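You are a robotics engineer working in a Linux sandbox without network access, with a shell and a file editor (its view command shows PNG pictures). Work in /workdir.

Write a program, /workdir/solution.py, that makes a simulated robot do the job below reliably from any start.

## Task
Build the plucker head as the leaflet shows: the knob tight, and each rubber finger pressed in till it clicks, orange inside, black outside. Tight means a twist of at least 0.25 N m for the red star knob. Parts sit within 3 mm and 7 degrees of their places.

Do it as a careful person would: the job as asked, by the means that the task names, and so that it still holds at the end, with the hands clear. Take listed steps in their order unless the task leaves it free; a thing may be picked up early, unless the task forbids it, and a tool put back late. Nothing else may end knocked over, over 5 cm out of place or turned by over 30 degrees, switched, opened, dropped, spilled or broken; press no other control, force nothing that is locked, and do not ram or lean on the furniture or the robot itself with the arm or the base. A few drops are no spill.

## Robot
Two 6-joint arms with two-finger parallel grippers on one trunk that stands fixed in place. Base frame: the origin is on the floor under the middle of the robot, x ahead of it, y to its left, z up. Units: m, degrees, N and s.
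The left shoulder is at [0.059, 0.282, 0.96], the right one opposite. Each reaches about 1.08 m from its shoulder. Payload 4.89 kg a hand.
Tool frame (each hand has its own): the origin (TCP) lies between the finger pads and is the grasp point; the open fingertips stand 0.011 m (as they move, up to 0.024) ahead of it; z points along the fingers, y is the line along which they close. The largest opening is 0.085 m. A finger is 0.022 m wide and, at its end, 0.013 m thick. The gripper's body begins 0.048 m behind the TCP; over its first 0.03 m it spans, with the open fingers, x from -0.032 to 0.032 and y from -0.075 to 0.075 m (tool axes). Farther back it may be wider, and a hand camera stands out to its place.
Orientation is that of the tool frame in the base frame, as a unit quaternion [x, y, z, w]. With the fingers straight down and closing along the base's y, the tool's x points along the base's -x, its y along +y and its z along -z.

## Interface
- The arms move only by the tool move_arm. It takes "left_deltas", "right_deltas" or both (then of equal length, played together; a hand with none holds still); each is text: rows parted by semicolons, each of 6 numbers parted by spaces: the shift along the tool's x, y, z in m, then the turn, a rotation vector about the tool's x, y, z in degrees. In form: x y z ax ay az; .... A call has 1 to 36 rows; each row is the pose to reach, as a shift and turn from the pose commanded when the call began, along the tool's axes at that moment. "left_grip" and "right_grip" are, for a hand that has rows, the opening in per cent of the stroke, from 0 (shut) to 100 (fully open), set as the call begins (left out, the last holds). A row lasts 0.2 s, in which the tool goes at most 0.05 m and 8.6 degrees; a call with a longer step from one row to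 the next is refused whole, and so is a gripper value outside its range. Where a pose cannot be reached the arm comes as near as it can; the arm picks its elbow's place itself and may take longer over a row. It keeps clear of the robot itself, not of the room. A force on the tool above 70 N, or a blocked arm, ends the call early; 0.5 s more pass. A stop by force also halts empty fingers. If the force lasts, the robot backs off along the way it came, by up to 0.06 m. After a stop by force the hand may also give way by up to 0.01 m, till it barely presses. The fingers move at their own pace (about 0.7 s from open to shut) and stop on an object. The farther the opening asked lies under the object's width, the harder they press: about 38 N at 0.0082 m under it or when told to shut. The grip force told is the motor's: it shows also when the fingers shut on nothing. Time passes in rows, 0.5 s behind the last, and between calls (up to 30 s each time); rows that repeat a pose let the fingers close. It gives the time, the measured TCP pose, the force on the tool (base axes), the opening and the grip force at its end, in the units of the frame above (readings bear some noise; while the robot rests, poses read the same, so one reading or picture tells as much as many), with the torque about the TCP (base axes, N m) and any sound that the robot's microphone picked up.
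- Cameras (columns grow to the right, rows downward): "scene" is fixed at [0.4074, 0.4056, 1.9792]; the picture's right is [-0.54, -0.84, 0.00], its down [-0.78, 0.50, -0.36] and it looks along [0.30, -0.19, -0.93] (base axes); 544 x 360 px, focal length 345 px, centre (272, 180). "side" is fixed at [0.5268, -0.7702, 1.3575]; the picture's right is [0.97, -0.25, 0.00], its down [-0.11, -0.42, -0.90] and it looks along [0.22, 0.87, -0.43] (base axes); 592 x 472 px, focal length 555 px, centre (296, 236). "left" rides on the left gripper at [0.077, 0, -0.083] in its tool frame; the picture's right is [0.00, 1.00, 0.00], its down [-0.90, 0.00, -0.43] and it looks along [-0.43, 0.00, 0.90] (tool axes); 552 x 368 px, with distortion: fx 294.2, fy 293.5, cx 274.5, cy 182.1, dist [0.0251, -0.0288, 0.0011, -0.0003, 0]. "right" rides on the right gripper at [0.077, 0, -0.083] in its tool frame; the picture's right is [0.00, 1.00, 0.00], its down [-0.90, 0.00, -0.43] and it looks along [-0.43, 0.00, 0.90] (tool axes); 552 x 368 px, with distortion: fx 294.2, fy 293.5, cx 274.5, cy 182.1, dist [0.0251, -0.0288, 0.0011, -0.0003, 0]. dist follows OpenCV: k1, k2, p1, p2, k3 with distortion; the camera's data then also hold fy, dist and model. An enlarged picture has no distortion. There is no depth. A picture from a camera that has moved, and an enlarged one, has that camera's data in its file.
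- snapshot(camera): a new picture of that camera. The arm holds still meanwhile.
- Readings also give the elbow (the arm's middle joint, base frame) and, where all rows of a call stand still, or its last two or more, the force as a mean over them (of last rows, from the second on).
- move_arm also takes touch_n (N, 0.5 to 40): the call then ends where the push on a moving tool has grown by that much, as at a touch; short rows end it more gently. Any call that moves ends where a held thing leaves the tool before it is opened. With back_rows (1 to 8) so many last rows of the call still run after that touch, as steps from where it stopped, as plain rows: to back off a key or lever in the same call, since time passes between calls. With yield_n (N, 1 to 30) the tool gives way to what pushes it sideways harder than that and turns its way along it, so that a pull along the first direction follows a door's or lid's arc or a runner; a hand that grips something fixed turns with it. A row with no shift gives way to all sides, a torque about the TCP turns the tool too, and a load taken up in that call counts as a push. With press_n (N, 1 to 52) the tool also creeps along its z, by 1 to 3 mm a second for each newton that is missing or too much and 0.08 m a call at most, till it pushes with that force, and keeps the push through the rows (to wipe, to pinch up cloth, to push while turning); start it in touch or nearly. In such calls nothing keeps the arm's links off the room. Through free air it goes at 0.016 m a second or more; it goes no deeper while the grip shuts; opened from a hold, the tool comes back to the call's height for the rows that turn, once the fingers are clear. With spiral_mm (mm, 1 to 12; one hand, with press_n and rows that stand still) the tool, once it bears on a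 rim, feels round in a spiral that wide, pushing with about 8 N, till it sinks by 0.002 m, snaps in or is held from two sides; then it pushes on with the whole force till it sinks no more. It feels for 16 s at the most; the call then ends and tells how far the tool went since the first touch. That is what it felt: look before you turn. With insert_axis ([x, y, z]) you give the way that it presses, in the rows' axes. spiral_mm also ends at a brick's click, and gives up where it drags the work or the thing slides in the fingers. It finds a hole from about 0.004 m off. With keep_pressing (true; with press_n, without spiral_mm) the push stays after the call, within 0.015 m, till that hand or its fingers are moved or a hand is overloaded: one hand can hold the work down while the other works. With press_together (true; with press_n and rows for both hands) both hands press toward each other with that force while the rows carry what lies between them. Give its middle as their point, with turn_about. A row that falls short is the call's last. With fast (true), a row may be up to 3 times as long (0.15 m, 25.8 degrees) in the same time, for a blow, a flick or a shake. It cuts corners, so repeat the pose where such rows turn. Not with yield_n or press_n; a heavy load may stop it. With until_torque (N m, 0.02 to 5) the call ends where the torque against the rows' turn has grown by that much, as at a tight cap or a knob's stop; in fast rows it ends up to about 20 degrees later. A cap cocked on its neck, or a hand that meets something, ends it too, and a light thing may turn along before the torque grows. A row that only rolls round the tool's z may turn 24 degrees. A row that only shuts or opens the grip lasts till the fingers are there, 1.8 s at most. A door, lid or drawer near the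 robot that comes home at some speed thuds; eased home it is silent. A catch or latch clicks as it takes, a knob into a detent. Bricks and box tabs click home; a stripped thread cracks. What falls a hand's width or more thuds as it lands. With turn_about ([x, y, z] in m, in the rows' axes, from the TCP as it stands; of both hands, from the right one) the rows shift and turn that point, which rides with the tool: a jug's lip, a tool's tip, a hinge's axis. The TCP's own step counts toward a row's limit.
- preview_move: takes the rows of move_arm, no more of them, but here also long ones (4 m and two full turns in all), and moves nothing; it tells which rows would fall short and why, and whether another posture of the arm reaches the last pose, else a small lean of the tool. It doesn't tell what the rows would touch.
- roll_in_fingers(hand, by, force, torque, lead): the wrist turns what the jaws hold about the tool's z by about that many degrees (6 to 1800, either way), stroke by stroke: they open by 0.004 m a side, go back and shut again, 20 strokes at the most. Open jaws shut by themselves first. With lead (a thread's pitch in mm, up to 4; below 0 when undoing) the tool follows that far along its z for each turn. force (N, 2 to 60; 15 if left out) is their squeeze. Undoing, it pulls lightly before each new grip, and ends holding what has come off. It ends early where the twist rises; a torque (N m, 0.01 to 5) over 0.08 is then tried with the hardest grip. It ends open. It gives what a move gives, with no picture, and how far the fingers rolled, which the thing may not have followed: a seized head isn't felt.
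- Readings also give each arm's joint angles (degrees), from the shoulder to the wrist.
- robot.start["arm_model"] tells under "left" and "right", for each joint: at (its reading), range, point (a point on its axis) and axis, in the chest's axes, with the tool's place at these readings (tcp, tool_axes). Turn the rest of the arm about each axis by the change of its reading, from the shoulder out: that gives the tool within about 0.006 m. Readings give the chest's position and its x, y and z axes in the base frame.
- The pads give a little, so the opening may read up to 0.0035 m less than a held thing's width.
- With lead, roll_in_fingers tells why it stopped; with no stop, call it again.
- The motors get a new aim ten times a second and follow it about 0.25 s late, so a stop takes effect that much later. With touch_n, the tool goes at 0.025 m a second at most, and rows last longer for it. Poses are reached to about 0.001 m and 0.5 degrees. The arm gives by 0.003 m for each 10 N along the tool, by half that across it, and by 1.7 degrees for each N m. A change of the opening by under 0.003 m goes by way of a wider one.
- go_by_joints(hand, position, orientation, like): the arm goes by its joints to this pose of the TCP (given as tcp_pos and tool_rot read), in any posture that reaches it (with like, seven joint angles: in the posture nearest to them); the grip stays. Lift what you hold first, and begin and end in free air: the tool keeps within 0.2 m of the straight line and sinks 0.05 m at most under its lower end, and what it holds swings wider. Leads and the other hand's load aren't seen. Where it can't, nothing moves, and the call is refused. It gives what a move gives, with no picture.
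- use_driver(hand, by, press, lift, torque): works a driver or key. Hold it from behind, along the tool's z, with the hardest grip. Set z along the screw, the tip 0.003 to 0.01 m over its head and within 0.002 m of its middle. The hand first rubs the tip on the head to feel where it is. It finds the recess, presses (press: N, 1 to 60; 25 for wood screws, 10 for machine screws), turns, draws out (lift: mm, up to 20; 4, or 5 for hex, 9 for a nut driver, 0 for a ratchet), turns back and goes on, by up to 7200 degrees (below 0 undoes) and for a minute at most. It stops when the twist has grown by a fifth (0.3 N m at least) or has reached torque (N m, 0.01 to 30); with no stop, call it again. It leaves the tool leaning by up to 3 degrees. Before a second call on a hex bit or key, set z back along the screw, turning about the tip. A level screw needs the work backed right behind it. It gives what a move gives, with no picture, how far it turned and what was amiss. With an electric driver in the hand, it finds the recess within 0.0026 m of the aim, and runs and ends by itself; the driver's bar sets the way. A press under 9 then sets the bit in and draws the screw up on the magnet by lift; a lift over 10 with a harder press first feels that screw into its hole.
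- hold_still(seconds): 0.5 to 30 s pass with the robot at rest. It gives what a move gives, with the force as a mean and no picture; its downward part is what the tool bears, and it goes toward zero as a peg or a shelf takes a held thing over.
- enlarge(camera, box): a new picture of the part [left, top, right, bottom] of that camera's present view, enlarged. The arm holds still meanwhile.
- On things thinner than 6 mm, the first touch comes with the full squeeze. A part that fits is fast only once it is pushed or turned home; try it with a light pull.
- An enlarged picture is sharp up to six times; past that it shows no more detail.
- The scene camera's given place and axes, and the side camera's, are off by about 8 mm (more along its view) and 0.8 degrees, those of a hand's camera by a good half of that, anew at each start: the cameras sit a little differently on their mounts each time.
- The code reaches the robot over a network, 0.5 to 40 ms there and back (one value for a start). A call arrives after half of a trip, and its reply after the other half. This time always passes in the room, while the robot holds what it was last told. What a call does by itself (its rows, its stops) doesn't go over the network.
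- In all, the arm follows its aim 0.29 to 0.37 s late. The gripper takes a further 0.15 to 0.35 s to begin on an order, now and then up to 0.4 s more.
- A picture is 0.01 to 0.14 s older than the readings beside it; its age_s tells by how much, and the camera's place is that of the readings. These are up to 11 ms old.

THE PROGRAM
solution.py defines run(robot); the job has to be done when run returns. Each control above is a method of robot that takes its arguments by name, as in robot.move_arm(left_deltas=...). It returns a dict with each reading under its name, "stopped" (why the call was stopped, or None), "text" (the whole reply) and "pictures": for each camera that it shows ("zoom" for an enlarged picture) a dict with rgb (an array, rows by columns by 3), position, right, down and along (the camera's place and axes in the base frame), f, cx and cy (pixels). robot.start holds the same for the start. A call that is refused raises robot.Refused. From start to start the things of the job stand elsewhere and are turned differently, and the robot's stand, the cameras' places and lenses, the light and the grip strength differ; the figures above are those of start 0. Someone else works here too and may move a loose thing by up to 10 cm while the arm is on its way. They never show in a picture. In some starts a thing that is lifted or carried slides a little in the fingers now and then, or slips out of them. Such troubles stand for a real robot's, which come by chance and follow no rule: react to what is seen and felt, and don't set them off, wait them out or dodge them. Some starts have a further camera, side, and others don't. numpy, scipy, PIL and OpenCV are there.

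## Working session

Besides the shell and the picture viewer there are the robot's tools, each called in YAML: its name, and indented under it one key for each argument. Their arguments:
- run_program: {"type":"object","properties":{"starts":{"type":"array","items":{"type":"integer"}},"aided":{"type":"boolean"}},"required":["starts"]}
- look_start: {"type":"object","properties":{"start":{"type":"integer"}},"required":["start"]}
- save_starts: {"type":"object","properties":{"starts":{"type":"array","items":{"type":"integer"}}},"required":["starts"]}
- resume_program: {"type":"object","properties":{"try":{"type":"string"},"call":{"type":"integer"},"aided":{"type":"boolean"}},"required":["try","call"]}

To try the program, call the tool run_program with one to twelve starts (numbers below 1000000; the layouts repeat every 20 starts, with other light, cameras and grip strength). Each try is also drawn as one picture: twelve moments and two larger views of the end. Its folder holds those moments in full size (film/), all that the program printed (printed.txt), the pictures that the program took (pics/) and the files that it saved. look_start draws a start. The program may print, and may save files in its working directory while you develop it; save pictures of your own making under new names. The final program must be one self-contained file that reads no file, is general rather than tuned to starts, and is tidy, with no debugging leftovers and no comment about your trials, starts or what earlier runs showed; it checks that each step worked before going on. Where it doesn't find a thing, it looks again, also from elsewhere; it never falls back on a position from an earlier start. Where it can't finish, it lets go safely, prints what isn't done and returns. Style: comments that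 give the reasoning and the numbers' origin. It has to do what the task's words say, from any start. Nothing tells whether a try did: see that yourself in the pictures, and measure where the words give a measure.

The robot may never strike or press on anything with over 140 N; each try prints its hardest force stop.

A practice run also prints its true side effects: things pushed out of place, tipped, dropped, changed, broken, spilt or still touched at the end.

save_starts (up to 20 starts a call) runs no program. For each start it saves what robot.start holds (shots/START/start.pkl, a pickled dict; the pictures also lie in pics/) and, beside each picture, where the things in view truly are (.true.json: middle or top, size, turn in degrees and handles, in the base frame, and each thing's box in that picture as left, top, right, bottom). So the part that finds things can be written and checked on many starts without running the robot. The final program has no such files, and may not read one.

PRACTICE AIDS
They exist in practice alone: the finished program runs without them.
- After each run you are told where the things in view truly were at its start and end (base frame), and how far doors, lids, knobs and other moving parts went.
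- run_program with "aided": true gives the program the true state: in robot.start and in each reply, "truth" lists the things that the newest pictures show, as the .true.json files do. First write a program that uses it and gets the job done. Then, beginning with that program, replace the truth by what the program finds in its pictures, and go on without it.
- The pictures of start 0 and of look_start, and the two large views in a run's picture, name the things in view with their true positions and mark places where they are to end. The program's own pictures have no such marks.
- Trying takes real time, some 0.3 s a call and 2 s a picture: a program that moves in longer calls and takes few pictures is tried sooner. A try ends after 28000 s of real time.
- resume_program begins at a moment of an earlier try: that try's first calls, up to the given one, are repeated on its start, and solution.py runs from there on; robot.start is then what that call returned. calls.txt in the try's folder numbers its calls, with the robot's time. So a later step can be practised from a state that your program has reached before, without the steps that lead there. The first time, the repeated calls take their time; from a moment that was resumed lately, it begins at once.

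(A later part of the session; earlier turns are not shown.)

```bash
cd /workdir/runs/014_start41; ls | head -80 | tr '\n' ' '; cut -c1-330 log.txt | head -190
```

```text
calls.txt film film.png log.txt pics printed.txt solution.py v000_0033.jpg v001_0033.jpg v002_0033.jpg v003_0033.jpg v004_0033.jpg v005_0033.jpg v010_0033.jpg v011_0033.jpg v012_0033.jpg v013_0046.jpg v014_0046.jpg v015_0049.jpg v016_0061.jpg v017_0090.jpg v018_0090.jpg v019_0094.jpg v020_0105.jpg v021_0123.jpg v022_0123.jpg v023_0128.jpg v024_0128.jpg v025_0133.jpg v032_0167.jpg v033_0167.jpg v034_0172.jpg v035_0172.jpg v096_0326.jpg v097_0326.jpg v098_0332.jpg v099_0332.jpg v100_0336.jpg views.pkl    2.2    . r n=8  p=[ 449.2 -550.1 1149.5] F=[ 0.  -0.3 -1.2] T=[-0.01, 0.0, 0.02] o=85.0  
   3.9    . l n=5 {'left_grip': 99.99999999999999} p=[ 614.1  -20.7 1107.8] F=[-0.3 -0.4 -0.5] T=[0.02, 0.04, 0.01] o=85.0  
   5.8    . l n=6 {'left_grip': 99.99999999999999} p=[ 759.1   84.6 1135. ] F=[-0.2  0.4  0. ] T=[0.04, 0.01, -0.03] o=85.0  
   7.7    . l n=6 {'left_grip': 99.99999999999999} p=[ 606.5  219.1 1107.4] F=[ 0.  -0.3 -0.1] T=[0.03, 0.01, -0.01] o=85.0  
   9.6    . l n=6 {'left_grip': 99.99999999999999} p=[ 763.3  335.1 1136.9] F=[-0.3 -0.4  0.6] T=[0.03, 0.0, 0.01] o=85.0  
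  11.5    . l n=6 {'left_grip': 99.99999999999999} p=[ 604.9  452.2 1107.3] F=[-0.2  1.   0.1] T=[-0.01, -0.01, 0.0] o=85.0  
  13.5    . l n=6 {'left_grip': 99.99999999999999} p=[ 758.8  579.8 1136.7] F=[ 0.5  0.  -0.6] T=[-0.03, 0.03, -0.04] o=85.0  
  16.5    . l n=8 {'left_grip': 99.99999999999999} p=[807.4 350.8 999.5] F=[-0.4  0.  -0.5] T=[-0.01, -0.03, -0.02] o=85.0  
  18.8    . l n=8 {'left_grip': 99.99999999999999} p=[ 819.3  380.5 1004.3] F=[-0.3 -0.1  0.5] T=[-0.02, -0.01, 0.0] o=85.0  
  21.3    . l n=9 {'left_grip': 99.99999999999999} p=[ 811.3  405.9 1001.1] F=[ 0.1 -0.5 -0.5] T=[0.02, 0.02, -0.01] o=85.0  
  23.7    . l n=9 {'left_grip': 99.99999999999999} p=[674.4 385.9 999.4] F=[ 0.1  0.3 -0.4] T=[0.03, -0.01, 0.03] o=85.0  
  23.7 calibrate left 0.99 plate [831.9 374.6 843.7] tilt 0.0 yaw 20.2 [-3.34  0.23 -6.64] [0.25 0.22 0.38]
  23.7 rough hub [730.6  72.7 838. ] tilt 0.1 yaw -92.8 0.85
  29.2    . l n=10 {'left_grip': 99.99999999999999} p=[ 701.2  166.  1008.1] F=[0.3 0.3 0.3] T=[0.02, 0.01, -0.02] o=85.0  
  31.5    . l n=8 {'left_grip': 99.99999999999999} p=[ 720.6   78.  1036.8] F=[-0.3  0.   0.1] T=[0.0, 0.01, 0.0] o=85.0  
  33.6    . l n=7 {'left_grip': 99.99999999999999} p=[ 634.1   61.  1010. ] F=[ 0.4 -0.8 -0.4] T=[0.03, -0.02, 0.0] o=85.0  
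  33.6 inspect hub [729.7  72.8 839.9] tilt 0.0 yaw -92.8 0.81
  33.6 tray [792.5 375.    0. ] [270. 290.] 0.00
  33.6    guess orange [772.58 -75.14 887.65] 0 [0.91] 0.86
  33.6    guess orange [ 759.63 -236.27  891.74] 0 [0.29] 0.72
  33.6    guess orange [ 764.47 -241.39  869.54] 138 [0.38 0.31 0.38 0.42 0.31 0.28] 0.7
  33.6    guess orange [ 750.98 -237.89  889.01] 35 [0.36 0.38 0.55 0.39 0.37 0.42] 0.47
  33.6    guess black [709.76 -76.37 887.15] 0 [0.94] 0.86
  33.6    guess black [632.65 -79.52 887.13] 1 [0.92] 0.85
  33.6    guess black [859.8  -17.21 886.19] 1 [0.96] 0.85
  33.6    guess black [ 825.32 -190.07  893.63] 1 [0.84] 0.84
  33.6    guess black [891.01 664.96 894.91] 0 [0.32] 0.59
  33.6    guess black [897.67 674.81 866.23] 37 [0.34 0.31 0.32 0.32 0.3  0.34] 0.8
  33.6    guess black [893.5  669.36 874.04] 145 [0.35 0.39 0.38 0.36 0.4  0.31] 0.8
  33.6    guess black [895.85 674.34 870.25] 38 [0.38 0.41 0.32 0.35 0.39 0.39] 0.8
  33.6    guess black [894.07 669.5  873.49] 146 [0.37 0.32 0.35 0.32 0.35 0.34] 0.8
  33.6    guess black [897.7  674.82 866.23] 37 [0.34 0.25 0.33 0.29 0.33 0.34] 0.8
  33.6    guess black [889.12 663.14 876.22] 145 [0.35 0.23 0.26 0.3  0.36 0.26] 0.8
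  33.6    guess black [ 649.75 -253.82  839.84] 87 [0.41 0.29 0.45 0.4  0.41 0.3 ] 0.65
  33.6    guess black [620.32 432.54 857.03] 75 [0.39 0.28 0.39 0.34 0.4  0.28] 0.6
  33.6    guess black [621.57 302.17 853.69] 102 [0.45 0.34 0.39 0.34 0.44 0.34] 0.63
  33.6    guess black [610.7   38.55 888.4 ] 118 [0.3  0.37 0.24 0.33 0.29 0.33] 0.49
  33.6    guess black [945.19 125.6  900.12] 117 [0.19 0.35 0.34 0.37 0.26 0.43] 0.51
  33.6    guess black [776.37 -94.65 852.93] 88 [0.31 0.31 0.32 0.28 0.39 0.27] 0.4
  33.6    guess black [611.97 251.77 880.88] 138 [0.33 0.34 0.34 0.34 0.33 0.32] 0.49
  33.6    guess black [ 644.39 -200.86  876.49] 34 [0.29 0.24] 0.7
  33.6    guess black [935.02 131.47 911.49] 57 [0.51 0.39 0.38 0.4  0.45 0.26] 0.62
  33.6 fingers 
      orange [772.7 -75.2 839.2] tilt 0.2 yaw -0.0 0.91 
      black [709.8 -76.2 838.7] tilt 0.2 yaw 0.0 0.94 
      black [633.  -79.  838.6] tilt 0.7 yaw -0.0 0.92 
      black [860.  -16.8 837.7] tilt 0.5 yaw -0.0 0.96 
      black [ 826.  -190.5  845.1] tilt 1.0 yaw 0.0 0.84 
      black [614.7 255.2 863.7] tilt 101.9 yaw 81.7 0.45 
      black [974.6 121.8 885.2] tilt 57.2 yaw 166.3 0.51
  33.6 rough ring [687.1 459.8 842.5] tilt 1.1 yaw 0.0 0.92
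  44.1    . l n=10 {'left_grip': 99.99999999999999} p=[599.  413.2 994.2] F=[ 0.   0.3 -0.6] T=[-0.01, 0.01, -0.05] o=85.0  
  46.2    . l n=7 {'left_grip': 99.99999999999999} p=[ 669.6  463.6 1002.2] F=[-0.1 -1.2  0.3] T=[0.0, -0.02, 0.03] o=85.0  
  46.2 inspect ring [686.7 459.5 844.1] tilt 0.1 yaw 0.0 0.97
  48.5    . l n=7 {'left_grip': 81.17647058823529} p=[686.6 460.3 987.1] F=[ 0.5  0.2 -0.7] T=[-0.02, -0.02, 0.0] o=69.5  
  49.7    . l n=3  p=[688.6 460.9 909.7] F=[ 0.3 -0.1 -0.3] T=[0.01, 0.0, 0.05] o=69.5  
  49.7 last look left ring [687.  459.1 844. ] tilt 0.4 yaw 0.0 0.94 [ 0.35 -0.45 -0.11] cost 7.60
  50.8    . l n=2  p=[686.2 458.4 910. ] F=[ 0.9 -0.6 -0.4] T=[0.01, 0.0, -0.01] o=69.5  
  51.8    . l n=2  p=[686.8 459.5 909.9] F=[0.  0.1 0. ] T=[-0.02, 0.01, 0.01] o=69.5  
  54.4    . l n=7 {'touch_n': 6} p=[687.1 458.5 865.7] F=[ 0.4  0.1 -0.2] T=[-0.02, 0.0, 0.03] o=69.5  
  56.4    . l n=1 {'left_grip': 0.0} p=[687.1 458.5 865.8] F=[-0.2 -0.   2. ] T=[0.01, 0.04, 0.0] o=53.8  
  57.6    . l n=3  p=[686.8 458.5 883.9] F=[ 0.4 -1.4  0.4] T=[0.0, -0.01, 0.01] o=53.8  
  57.6 delivery left ring [729.7  72.8 875.4] tilt 0.0 yaw -92.8 cost 0.00 spin 11
  59.0    . l n=4  p=[686.8 457.8 986.3] F=[ 0.6 -0.8  0.3] T=[0.02, -0.02, -0.03] o=53.8  
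  61.9    . l n=11  p=[732.   73.3 983.7] F=[-0.2 -0.6 -0.1] T=[0.02, 0.01, 0.01] o=53.8  
  61.9 in hand ring [0.87] [ 0.05 -0.98  0.01] [-0.17  0.58  0.01]
  63.0    . l n=2  p=[729.2  74.5 980.5] F=[-1.   0.1  0. ] T=[0.01, 0.02, 0.03] o=53.8  
  64.0    . l n=2  p=[729.9  73.3 980.4] F=[-0.5 -0.3 -0.3] T=[0.01, 0.0, 0.0] o=53.8  
  65.2    . l n=3  p=[729.2  73.6 912.1] F=[ 0.5 -0.9  0. ] T=[0.0, -0.02, -0.02] o=53.8  
  83.2    . l n=3 {'press_n': 10, 'spiral_mm': 3, 'insert_axis': [np.float64(0.009912031966553143), np.float64(-0.0013302727059047105), np.float64(0.9999499897478983)]} p=[727.9  73.1 897.7] F=[-0.3 -0.6  6.6] T=[-0.04, 0.04, -0.01] o=53.8  ['the left tool went since the first touch: [-0.0007, -0.0009, -0.0001]']
  83.2 fed ring [728.1  72.2 875.9] tilt 0.4 yaw -46.9 [-1.6  -0.63  0.45]
  84.8    . l n=1 {'left_grip': 77.41176470588235} p=[728.   73.1 897.7] F=[ 0.2 -0.2  0.5] T=[0.0, 0.01, -0.03] o=66.0  
  86.0    . l n=3  p=[724.8  70.8 984.4] F=[-0.1 -0.8  0.7] T=[0.03, -0.01, 0.02] o=66.0  
  87.1    . l n=2  p=[725.6  70.5 987.2] F=[ 0.5  0.2 -0.5] T=[0.01, -0.01, 0.0] o=66.0  
  88.5    . l n=4 {'left_grip': 99.99999999999999} p=[658.8  76.8 997.8] F=[-0.4  0.5  0.2] T=[-0.02, 0.0, 0.05] o=85.0  
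  90.6    . l n=7 {'left_grip': 99.99999999999999} p=[ 719.8   79.9 1016.3] F=[-0.5 -0.6  0.9] T=[0.0, 0.0, -0.04] o=85.0  
  90.6 inspect ring [728.9  72.1 875.5] tilt 0.1 yaw -46.9 0.84
  93.4    . l n=9 {'left_grip': 67.05882352941177} p=[831.8 375.1 988.4] F=[-0.1  0.4  0.2] T=[-0.01, -0.04, 0.04] o=56.6  
  94.6    . l n=3  p=[831.7 374.8 910.8] F=[-0.1  0.  -0.2] T=[0.0, 0.01, -0.01] o=56.6  
  94.6 last look left plate [831.9 373.9 843.6] tilt 0.1 yaw 20.3 0.95 [-0.03 -0.7  -0.06] cost 0.00
  95.7    . l n=2  p=[832.3 373.6 910.9] F=[-0.2  0.5  0. ] T=[0.01, 0.0, 0.02] o=56.6  
  97.7    . l n=5 {'touch_n': 6} p=[832.6 374.3 883.5] F=[ 0.1  0.8 -0.9] T=[0.01, 0.0, 0.0] o=56.6  
  99.5    . l n=1 {'left_grip': 0.0} p=[832.5 375.1 883.4] F=[-0.2  0.1  0.3] T=[-0.02, 0.11, -0.06] o=41.7  
 100.7    . l n=3  p=[832.3 374.2 901.3] F=[ 0.4  0.3 -3.8] T=[0.04, 0.0, -0.05] o=41.7  
 100.7 delivery left plate [729.7  72.8 888.4] tilt 0.0 yaw -92.8 cost 0.00 spin 1
 102.1    . l n=4  p=[ 833.2  374.7 1011.8] F=[-0.4  0.4 -3. ] T=[-0.01, 0.02, -0.05] o=41.7  
 104.5    . l n=9  p=[ 730.7   71.6 1013.3] F=[-1.4 -1.  -3.9] T=[0.04, 0.02, 0.0] o=41.7  
 105.5    . l n=2  p=[ 730.3   72.4 1004.3] F=[-0.5 -0.7 -3.8] T=[-0.01, 0.01, 0.01] o=41.7  
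 105.5 in hand plate [0.9] [-0.33 -0.95  0.43] [-0.05 -0.    0.31]
 106.7    . l n=2  p=[730.1  73.7 998.9] F=[ 0.   0.  -3.2] T=[-0.02, 0.02, 0.03] o=41.7  
 107.7    . l n=2  p=[729.2  74.7 958.7] F=[ 0.4  0.3 -4.4] T=[0.01, 0.01, 0.02] o=41.7  
 108.7    . l n=2  p=[731.1  73.1 959.5] F=[ 0.8 -0.5 -3. ] T=[0.03, -0.01, -0.01] o=41.7  
 117.0    . l n=3 {'press_n': 10, 'spiral_mm': 3, 'insert_axis': [np.float64(-0.007904585498802122), np.float64(0.0012068679578555311), np.float64(0.999968029987871)]} p=[729.8  72.4 928.1] F=[-1.4 -0.5  2.2] T=[0.0, 0.01, -0.02] o=41.7 stopped in row 3 (left hand): it sank and bears again, or is held from two sides; the command
 117.0 fed plate [729.3  71.8 887.9] tilt 0.4 yaw -2.0 [-0.43 -1.04 -0.5 ]
 118.2    . l n=1 {'left_grip': 63.17647058823529} p=[729.8  72.5 928.2] F=[-0.   0.2 -0.4] T=[0.01, -0.02, -0.01] o=54.2  
 119.4    . l n=3  p=[729.5  71.8 986.8] F=[-0.3  0.3 -0.1] T=[0.0, 0.01, -0.01] o=54.2  
 121.0    . l n=5 {'left_grip': 99.99999999999999} p=[ 660.8   76.3 1012.5] F=[-0.2  0.4 -0.5] T=[0.01, 0.01, 0.01] o=85.5  
 123.1    . l n=7 {'left_grip': 99.99999999999999} p=[ 720.5   80.2 1029.5] F=[-0.3  0.   0.2] T=[0.0, 0.0, -0.02] o=84.8  
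 123.1 inspect plate [729.   72.2 888.1] tilt 0.1 yaw -2.3 0.98
 123.1 rough washer [629.2 367.6 838.5] tilt 4.4 yaw -0.0 0.94
 126.1    . l n=10 {'left_grip': 99.99999999999999} p=[ 524.2  331.2 1005.1] F=[ 0.   1.1 -0.2] T=[0.01, 0.0, 0.0] o=85.3  
 128.2    . l n=7 {'left_grip': 99.99999999999999} p=[610.4 374.6 995.8] F=[-0.1  0.5 -1.1] T=[-0.02, -0.02, 0.01] o=84.6  
 128.2 inspect washer [628.1 367.7 840.5] tilt 0.5 yaw 0.1 0.93
 132.1    . l n=15 {'left_grip': 60.0} p=[627.9 367.6 986.3] F=[-1.  -0.7 -0.1] T=[-0.01, 0.01, 0.01] o=50.8  
 133.3    . l n=3  p=[629.2 366.5 906. ] F=[ 0.  -0.6  0.3] T=[0.02, 0.01, -0.02] o=50.8  
 133.3 last look left washer [628.3 367.9 839.6] tilt 0.5 yaw 0.1 0.92 [ 0.16  0.33 -0.87] cost 46.10
 134.4    . l n=2  p=[628.6 368.6 906.1] F=[-0.4 -0.3  0.3] T=[0.01, 0.02, -0.01] o=51.2  
 136.9    . l n=7 {'touch_n': 6} p=[627.9 367.9 867.1] F=[ 0.4 -0.3 -0.6] T=[0.03, -0.01, 0.0] o=50.6  
 142.5    . l n=1 {'left_grip': 0.0} p=[627.  367.7 867.5] F=[-0.2 -0.2  0. ] T=[0.07, 0.1, -0.06] o=38.0  
 143.9    . l n=4  p=[628.4 367.4 883.1] F=[-0.2 -0.2 -3.9] T=[0.0, 0.4, 0.03] o=38.5  
 143.9 delivery left washer [729.7  72.8 918.4] tilt 0.0 yaw -92.8 cost 0.00 spin 11
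 145.3    . l n=4  p=[628.1 365.5 989.7] F=[-0.8  0.2 -4.3] T=[0.05, 0.51, 0.0] o=41.5  
 148.9    . l n=15  p=[727.   74.1 995.3] F=[-0.7  0.9 -0.2] T=[0.01, 0.01, -0.02] o=0.1  
 148.9 MISHAP the washer part left the left hand
 150.2    . l n=1 {'left_grip': 11.88235294117647} p=[727.   74.2 995.4] F=[-0.3  0.2 -0.2] T=[-0.01, -0.02, 0.02] o=10.1  
 151.0    . r n=1 {'right_grip': 100.0} p=[ 449.5 -549.9 1149.5] F=[-0.1 -0.2  0.2] T=[-0.01, 0.02, 0.03] o=85.0  
 152.6    . l n=5 {'left_grip': 99.99999999999999} p=[ 738.4   -5.  1125. ] F=[ 0.  -0.2  0.2] T=[0.01, -0.02, -0.01] o=85.2  
 154.5    . l n=6 {'left_grip': 99.99999999999999} p=[ 607.3  127.3 1107.1] F=[-0.7 -0.2 -0.3] T=[0.0, -0.03, 0.02] o=85.2  
 156.4    . l n=6 {'left_grip': 99.99999999999999} p=[ 761.8  236.6 1136.9] F=[ 0.6  1.  -0.3] T=[-0.01, -0.01, 0.0] o=84.7  
 158.3    . l n=6 {'left_grip': 99.99999999999999} p=[ 603.7  365.9 1108.7] F=[-0.6 -0.1  0.5] T=[0.05, -0.02, 0.0] o=85.4  
 160.2    . l n=6 {'left_grip': 99.99999999999999} p=[ 761.6  480.5 1137.1] F=[-0.1 -0.3  0.3] T=[0.0, 0.04, 0.02] o=85.0  
 162.2    . l n=6 {'left_grip': 99.99999999999999} p=[ 606.4  598.9 1108.2] F=[ 0.5 -0.9 -0.1] T=[0.0, -0.01, -0.01] o=84.9  
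 162.2 rough washer [777.5 -73.  843.9] tilt 12.1 yaw -0.1 0.39
 162.2 rough washer [960.5 637.6 845.4] tilt 2.2 yaw 0.0 0.35
 162.2 rough washer [979.7 609.5 835.8] tilt 0.8 yaw 0.0 0.38
 162.2 rough washer [777.9 -72.6 846.7] tilt 11.7 yaw 0.3 0.35
 162.2 rough washer [ 769.3 -249.7  854.6] tilt 11.7 yaw 0.1 0.38
 162.2 rough washer [ 835.5 -371.6  856.8] tilt 3.0 yaw 0.0 0.40
 162.2 rough washer [917.8 630.6 876.7] tilt 4.7 yaw -0.0 0.40
 162.2 rough washer [ 815.  -353.4  877.2] tilt 3.4 yaw -0.1 0.37
 162.2 rough washer [770.7 -66.5 871.1] tilt 5.3 yaw 0.9 0.20
 162.2 rough washer [882.6 624.8 902.6] tilt 7.1 yaw -0.1 0.42
 165.3    . l n=7 {'left_grip': 99.99999999999999} p=[ 829.7  582.1 1024.9] F=[ 0.1  0.4 -0.2] T=[0.0, -0.01, 0.02] o=84.9  
 167.4    . l n=7 {'left_grip': 99.99999999999999} p=[ 858.5  626.7 1037.8] F=[-0.6  0.   0. ] T=[0.01, 0.01, -0.02] o=84.8  
 167.4 inspect washer [882.6 624.8 902.6] tilt 7.1 yaw -0.1 0.00
 167.4 rough washer [ 802.  -325.6  902.1] tilt 2.5 yaw -0.1 0.34
 167.4 rough washer [1016.5  114.5  897.9] tilt 9.7 yaw 0.2 0.44
 171.0    . l n=14 {'left_grip': 99.99999999999999} p=[ 940.5  102.7 1013.4] F=[ 0.1  0.6 -0.6] T=[-0.01, -0.04, 0.04] o=85.4  
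 172.9    . l n=6 {'left_grip': 99.99999999999999} p=[ 953.9  149.9 1023.1] F=[0.  0.1 0.5] T=[0.01, 0.01, -0.01] o=84.7  
 172.9 inspect washer [1020.7  116.3  894.6] tilt 13.1 yaw 0.2 0.34
 172.9 rough washer [856.9 620.5 921.6] tilt 8.7 yaw -0.2 0.34
 172.9 rough washer [757.8 -54.6 922.7] tilt 6.4 yaw 0.0 0.18
 172.9 rough washer [ 746.2 -206.7  918.2] tilt 2.9 yaw -0.1 0.21
 175.9    . l n=10 {'left_grip': 99.99999999999999} p=[ 610.8   35.7 1107.8] F=[0.5 0.5 1. ] T=[-0.01, 0.01, 0.02] o=85.2  
 177.8    . l n=6 {'left_grip': 99.99999999999999} p=[ 762.9  138.7 1134.9] F=[-1.  -0.4 -0.3] T=[-0.02, 0.02, -0.01] o=84.8  
 179.8    . l n=6 {'left_grip': 99.99999999999999} p=[ 605.3  271.4 1106. ] F=[ 0.1 -0.6  0.2] T=[0.01, 0.0, 0.01] o=85.1  
 181.7    . l n=6 {'left_grip': 99.99999999999999} p=[ 759.5  389.6 1135.3] F=[-0.2  0.6  0.2] T=[-0.03, -0.02, 0.0] o=84.7  
 183.6    . l n=6 {'left_grip': 99.99999999999999} p=[ 604.   506.3 1106.9] F=[-1.   0.3  0.1] T=[-0.03, 0.02, -0.02] o=85.3  
 185.6    . l n=6 {'left_grip': 99.99999999999999} p=[ 763.7  636.  1137.2] F=[ 0.1 -0.6  0.1] T=[0.0, 0.0, 0.01] o=85.3  
 188.0    . l n=9  p=[ 449.   550.5 1149.9] F=[ 1.1  0.1 -0.1] T=[-0.01, 0.02, -0.01] o=85.3  
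 189.9    . r n=6 {'right_grip': 99.99999999999999} p=[ 606.3 -460.4 1107.6] F=[-0.4  0.8 -0.2] T=[-0.02, 0.0, 0.04] o=85.0  
 191.8    . r n=6 {'right_grip': 99.99999999999999} p=[ 758.  -358.5 1134. ] F=[ 0.5 -0.6 -0.2] T=[0.0, 0.0, 0.03] o=85.0  
 193.8    . r n=6 {'right_grip': 99.99999999999999} p=[ 605.3 -258.6 1109.5] F=[ 0.  -0.2  0. ] T=[0.03, -0.02, 0.02] o=85.0  
 195.7    . r n=6 {'right_grip': 99.99999999999999} p=[ 761.9 -139.7 1136.5] F=[ 0.1  0.1 -0.7] T=[0.0, 0.02, -0.01] o=85.0  
 197.6    . r n=6 {'right_grip': 99.99999999999999} p=[ 606.9  -49.1 1109.2] F=[0.4 1.  0.4] T=[0.0, 0.0, 0.01] o=85.0  
 199.3    . r n=5 {'right_grip': 99.99999999999999} p=[ 717.9   66.8 1115.6] F=[-0.4  0.5 -0.1] T=[-0.04, 0.0, -0.01] o=85.0  
 199.3 rough washer [ 723.5 -393.8  840.3] tilt 3.6 yaw 0.3 0.23
 199.3 rough washer [971.5 640.  838. ] tilt 4.9 yaw 0.0 0.38
 199.3 rough washer [779.  -80.1 841.3] tilt 11.2 yaw -0.4 0.21
 199.3 rough washer [ 725.4 -390.1  848.9] tilt 10.1 yaw -0.4 0.21
 199.3 rough washer [ 760.9 -260.3  849.6] tilt 7.1 yaw -0.2 0.26
 199.3 rough washer [767.1 -77.9 857.4] tilt 7.9 yaw 0.5 0.18
 199.3 rough washer [765.9 -75.  877. ] tilt 4.3 yaw 0.2 0.14
 199.3 rough washer [ 724.1 -385.8  878. ] tilt 3.6 yaw -0.1 0.13
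 199.3 rough washer [ 822.9 -384.6  877. ] tilt 10.9 yaw -0.5 0.19
 199.3 rough washer [ 720.1 -382.3  907.9] tilt 4.1 yaw -0.0 0.15
 199.3 rough washer [771.4 -88.9 899.4] tilt 5.3 yaw -0.1 0.15
 199.3 rough washer [ 829.6 -400.4  906.3] tilt 6.0 yaw 1.0 0.18
 199.3 rough washer [ 716.2 -380.3  921.3] tilt 5.9 yaw -1.2 0.19
 199.3 rough washer [ 817.7 -383.3  927.1] tilt 2.2 yaw 0.0 0.17
 199.3 rough washer [761.1 -72.8 923.1] tilt 4.1 yaw 0.0 0.18
 203.2    . r n=3 {'right_grip': 99.99999999999999} p=[ 738.1   18.1 1128.5] F=[ 0.   0.1 -0.6] T=[-0.01, 0.01, 0.03] o=85.0  
 205.1    . r n=6 {'right_grip': 99.99999999999999} p=[ 609.8 -103.6 1107.8] F=[-0.7  1.   0.1] T=[0.04, 0.0, -0.01] o=85.0  
 207.0    . r n=6 {'right_grip': 99.99999999999999} p=[ 759.5 -194.7 1136. ] F=[ 0.  -0.4 -0.2] T=[0.01, 0.02, -0.04] o=85.0  
 208.9    . r n=6 {'right_grip': 99.99999999999999} p=[ 602.5 -310.  1104. ] F=[-0.4  0.2 -0.3] T=[0.01, 0.02, 0.03] o=85.0  
 210.8    . r n=6 {'right_grip': 99.99999999999999} p=[ 761.2 -413.2 1139.4] F=[-0.4 -0.1 -0.9] T=[-0.02, 0.0, -0.02] o=85.0  
 212.7    . r n=6 {'right_grip': 99.99999999999999} p=[ 605.2 -514.  1109.7] F=[ 0.4 -0.3  0.5] T=[-0.02, 0.01, 0.0] o=85.0  
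 214.3    . r n=5  p=[ 449.9 -550.6 1148.3] F=[0.4 0.2 0.1] T=[0.01, 0.02, 0.03] o=85.0  
 216.9    . l n=9 {'left_grip': 99.99999999999999} p=[ 759.7  580.4 1136. ] F=[ 0.  -0.5  1.4] T=[-0.01, -0.01, 0.02] o=85.0  
 218.8    . l n=6 {'left_grip': 99.99999999999999} p=[ 604.2  456.7 1110.3] F=[ 0.7 -0.1  0.5] T=[0.02, -0.01, -0.01] o=85.0  
 220.7    . l n=6 {'left_grip': 99.99999999999999} p=[ 760.6  333.3 1135.8] F=[1.1 0.2 0.1] T=[-0.02, 0.04, -0.02] o=84.9  
 222.5    . l n=6 {'left_grip': 99.99999999999999} p=[ 606.4  221.4 1107.7] F=[0.  0.6 1.1] T=[-0.01, 0.0, 0.01] o=85.1  
 224.4    . l n=6 {'left_grip': 99.99999999999999} p=[ 761.3   82.  1136.9] F=[ 0.7  0.3 -0.6] T=[-0.03, 0.04, 0.0] o=85.0  
 226.3    . l n=6 {'left_grip': 99.99999999999999} p=[ 611.6  -20.  1107.6] F=[ 0.1 -1.  -0.5] T=[-0.02, 0.02, -0.02] o=85.2  
 226.3 rough washer [ 723.1 -395.4  843.2] tilt 5.6 yaw -0.5 0.24
 226.3 rough washer [977.1 610.1 837.2] tilt 3.8 yaw 0.1 0.34
 226.3 rough washer [775.6 -81.1 841.9] tilt 4.5 yaw 0.0 0.21
 226.3 rough washer [ 760.5 -260.2  850.1] tilt 5.6 yaw 0.3 0.20
 226.3 rough washer [ 723.  -395.5  843.6] tilt 4.3 yaw 0.1 0.23
 226.3 rough washer [771.1 -80.1 853.9] tilt 8.1 yaw -0.1 0.18
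```

View /workdir/runs/014_start41/film.png

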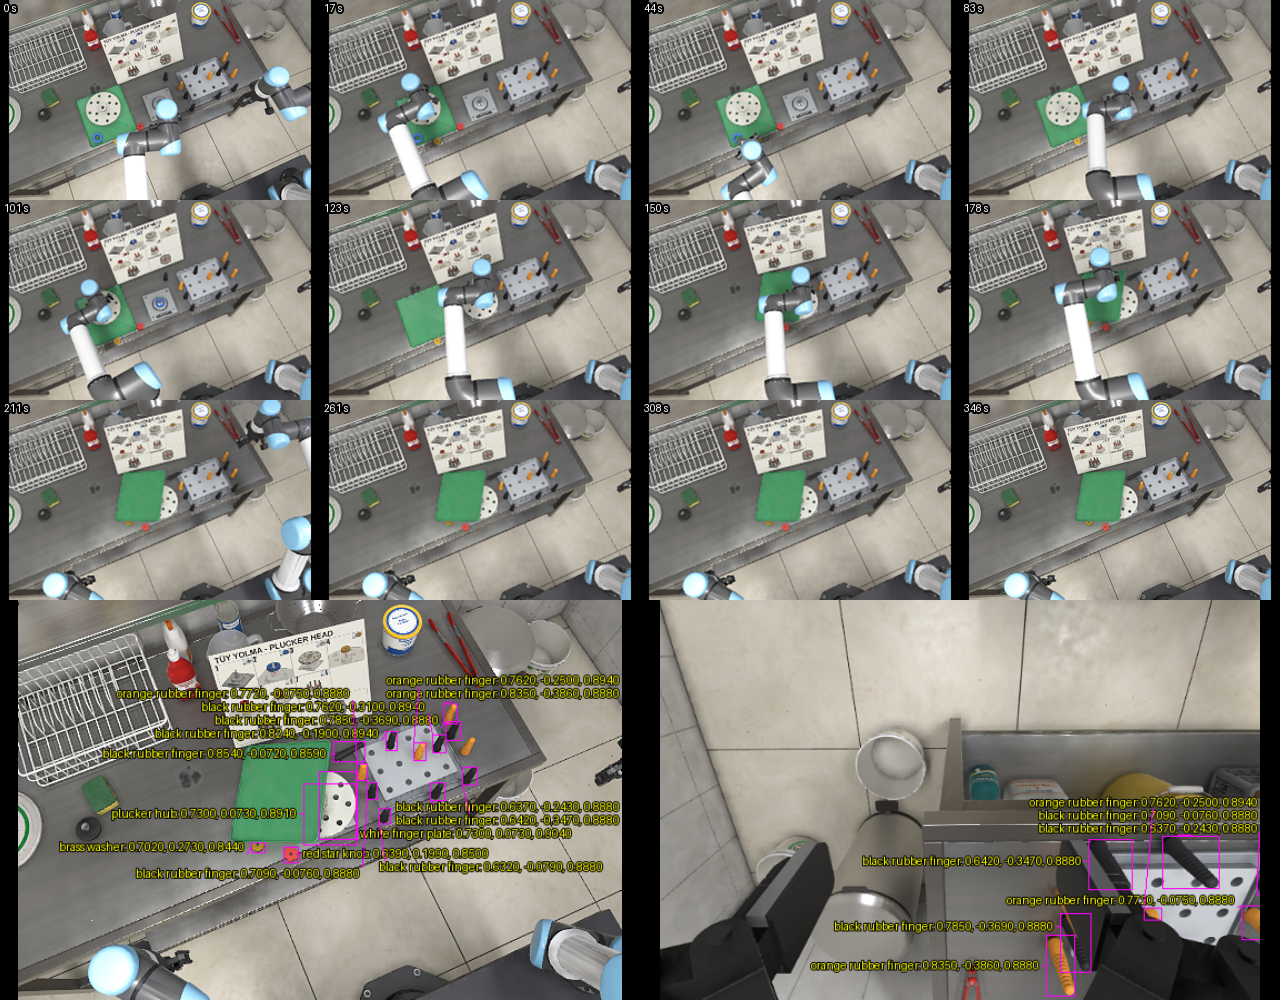

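```bash
cd /workdir && wc -l src/*.py && cat build.py && cat src/a_shapes.py
```

```text
  185 src/a_shapes.py
  280 src/b_vision.py
  250 src/c_arm.py
  503 src/d_job.py
   25 src/z_dev.py
 1243 total
import glob,sys,re
final=len(sys.argv)>1 and sys.argv[1]=='final'
s=''.join(open(f).read() for f in sorted(glob.glob('/workdir/src/[a-z]_*.py')))
if final:
    s=re.sub(r'#DEVBEGIN.*?#DEVEND\n','',s,flags=re.S)
    s=''.join(l for l in s.splitlines(True) if not l.rstrip().endswith('#DEV'))
compile(s,'solution.py','exec');open('/workdir/solution.py','w').write(s);print(len(s.splitlines()),'lines')
"""Builds the plucker head in the leaflet's order: seal ring, plate, washer, knob, four orange
fingers in the inner holes, eight black fingers in the outer holes.

All measuring is done with the hand cameras, by fitting the outlines of the parts' known shapes to
edges in pictures from several sides. The plate's holes also serve as the calibration target.
Lengths are in m, angles in degrees unless they are rotation vectors.
"""
import cv2
import numpy as np
from scipy import ndimage, optimize, signal
from scipy.spatial.transform import Rotation

MM = 0.001
UP = np.array([0.0, 0.0, 1.0])
TABLE = 0.84                      # height of the bench top

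# ---------------------------------------------------------------------------------------------
# Shapes, measured in calibrated close-up pictures. A part's origin is the middle of its
# underside and its z is its axis.
# ---------------------------------------------------------------------------------------------
FINGERS = ("orange", "black")
HEIGHT = dict(hub=101.5 * MM, ring=12 * MM, plate=14 * MM, washer=9 * MM, knob=21 * MM,
              orange=97 * MM, black=97 * MM)
RADIUS = dict(ring=27 * MM, plate=97 * MM, washer=18 * MM, knob=22 * MM)
LABEL = np.array([0, -63.8, 15.2]) * MM       # middle of the black label on the hub's base
HOLES = {                         # radius of the hole circle, bearings from the square hole's side
    "orange": (45.8 * MM, np.arange(4) * 90.0),
    "black": (76.7 * MM, np.arange(8) * 45.0 + 22.5)}
# A finger's profile as (height, radius): stub, collar, shank, the ribs' crests, tip.
PROFILE = np.array([(0, 0), (0.01, 6), (2, 7.8), (11.99, 7.8), (12, 13.2), (16, 13.2), (19, 11.2), (38, 10.7),
                    (43, 10.9), (90.6, 8.1), (94.5, 7), (96.99, 4.7), (97, 0)]) * MM
PROFILE_RIMS = np.array([1, 2, 4, 9, 10, 11])       # corners that can show against the background
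PROFILE_SIDES = np.r_[4, 8, 13, 15, 21:38:4, 43:91:5.95] * MM


def unit(v):
    return v / np.maximum(np.linalg.norm(v, axis=-1, keepdims=True), 1e-12)


def turn(vector):
    return Rotation.from_rotvec(vector).as_matrix()


def about_z(degrees):
    return turn(UP * np.radians(degrees))


def angle_between(a, b):
    return np.degrees(np.arccos(np.clip(a @ b, -1, 1)))


def swing(a, b):
    """The shortest rotation that takes direction a to direction b."""
    return turn(unit(np.cross(a, b)) * np.radians(angle_between(a, b)))


def bearings(degrees):
    a = np.radians(degrees)
    return np.stack([np.cos(a), np.sin(a), 0 * a], -1)


def circle(radius, z, count, middle=0.0, sign=1, lobes=0.0):
    """Points and in-plane normals of a level circle, with six lobes of that relative height."""
    a = np.arange(count) * 360.0 / count
    wave = np.radians(6 * a)[:, None]
    size = 1 + lobes * np.cos(wave)
    normals = unit(bearings(a) * size + bearings(a + 90) * 6 * lobes * np.sin(wave))
    return np.hstack([middle + radius * size * bearings(a) + z * UP, sign * normals])


def rectangle(middle, half, z, sign=1):
    """Points, 6 mm apart, and in-plane normals of a level rectangle."""
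    rows = []
    for k in range(4):
        out, along = bearings(90.0 * k), bearings(90.0 * k + 90)
        length = half[1 - k % 2] - 4 * MM
        for s in np.linspace(-length, length, int(length / (3 * MM)) + 2):
            rows.append(np.r_[middle + out * half[k % 2] + along * s + z * UP, sign * out])
    return np.array(rows)


def hole_middles(colour):
    radius, angles = HOLES[colour]
    return radius * bearings(angles)


# Edges of the top faces. Normals point to the side where the part's own tone (View.tone) is lower.
EDGES = dict(
    ring=np.vstack([circle(26.8 * MM, 11.6 * MM, 48), circle(15.45 * MM, 11.6 * MM, 32, sign=-1)]),
    washer=np.vstack([circle(17.9 * MM, 8.1 * MM, 48), circle(4.45 * MM, 8.1 * MM, 12, sign=-1)]),
    knob=np.vstack([circle(18.65 * MM, 20.9 * MM, 60, lobes=0.114),
                    circle(3.85 * MM, 20.9 * MM, 12, sign=-1, lobes=0.114)]),
    plate=np.vstack([circle(8.24 * MM, 14 * MM, 16, middle, -1)
                     for colour in FINGERS for middle in hole_middles(colour)]),
    hub=np.vstack([rectangle(LABEL, (44.6 * MM, 8.75 * MM), 0, -1),
                   rectangle(0.0, (79 * MM, 79 * MM), 13.9 * MM),        # base
                   circle(37.4 * MM, 34.6 * MM, 32)]))                   # dome
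REPEATS = dict(ring=1, washer=1, knob=60, plate=90, hub=360)   # turn after which a part looks the same


class Part:
    """A thing of the job and the best knowledge of its pose in the base frame."""

    def __init__(self, kind, p, R=np.eye(3)):
        self.kind, self.p, self.R = kind, np.array(p, float), np.array(R)
        self.share = 0.0                # of its outline that was seen when it was found

    def copy(self):
        return Part(self.kind, self.p, self.R)

    @property
    def axis(self):
        return self.R[:, 2]

    @property
    def tilt(self):
        return angle_between(self.axis, UP)

    @property
    def middle(self):
        return self.at(HEIGHT[self.kind] / 2)

    def at(self, height):
        return self.p + np.multiply.outer(height, self.axis)

    def outline(self, eye):
        """Edge points as seen from the eye, each with its normal across the line of sight."""
        eye = (eye - self.p) @ self.R
        if self.kind in FINGERS:
            edges = finger_silhouette(eye)
        else:
            edges = EDGES[self.kind]
        points, normals = edges[:, :3], edges[:, 3:6]
        tangents = edges[:, 6:] if self.kind in FINGERS else np.cross(UP, normals)
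        across = unit(np.cross(tangents, eye - points))
        across *= np.sign((across * normals).sum(1))[:, None]
        return self.p + points @ self.R.T, across @ self.R.T


def finger_radius(height):
    return np.interp(height, *PROFILE.T)


def finger_silhouette(eye):
    """Points, normals and tangents of a finger's silhouette, all in its own frame."""
    facing = np.degrees(np.arctan2(eye[1], eye[0]))
    heights = np.repeat(PROFILE_SIDES, 2)[:, None]
    radii = finger_radius(heights)
    graze = np.degrees(np.arccos(np.minimum(radii[:, 0] / np.hypot(*eye[:2]), 1)))
    out = bearings(facing + graze * np.resize([1, -1], len(graze)))
    sides = np.hstack([radii * out + heights * UP, out, 0 * out + UP])

    rims = np.repeat(PROFILE_RIMS, 20)
    out = bearings(facing + 18.0 * np.arange(len(rims)))
    points = PROFILE[rims, 1:] * out + PROFILE[rims, :1] * UP
    faces = unit(np.diff(PROFILE, axis=0))
    below, above = (faces[k, :1] * out - faces[k, 1:] * UP for k in (rims - 1, rims))
    # A rim is part of the silhouette where just one of its two faces is turned to the eye ...
    shown = ((eye - points) * below).sum(1) * ((eye - points) * above).sum(1) < 0
    rows = np.vstack([sides, np.hstack([points, below + above, np.cross(UP, out)])[shown]])
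    # ... and where the line of sight meets no other part of the finger.
    sight = rows[:, None, :3] + unit(eye - rows[:, :3])[:, None] * np.arange(-60, 61, 3)[:, None] * MM
    return rows[(np.hypot(sight[..., 0], sight[..., 1]) > finger_radius(sight[..., 2]) - 0.3 * MM).all(1)]


def fingertip(opening):
    """How far the jaws' tips stand ahead of the TCP: they swing on links 57 mm long."""
    swung = np.sqrt(57.15 ** 2 - (opening / MM / 2 - 5) ** 2) - 43.1
    return (11 + swung * 13 / 14) * MM


def hand_boxes(opening):
    """The hand as boxes [low corner, high corner] in the tool frame; the first six are the jaws."""
    w, tip = opening / MM / 2, fingertip(opening) / MM
    boxes = []
    for x, y0, y1, z0, z1 in ((11, w, w + 13, tip - 37, tip),            # pad
                              (19, w + 1, w + 31, tip - 58, tip - 35),   # knuckle
                              (19, w + 15, 75, -90, -30)):               # outer link
        boxes += [[(-x, y0, z0), (x, y1, z1)], [(-x, -y1, z0), (x, -y0, z1)]]
    boxes += [[(-32, -45, -100), (32, 45, -48)], [(-38, -38, -200), (38, 38, -90)],    # body
              [(-55, -25, -115), (-30, 25, -80)], [(30, -15, -112), (96, 15, -80)],    # plug, camera
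              [(-58, -58, -320), (58, 58, -185)]]                                      # wrist
    return np.array(boxes) * MM
```

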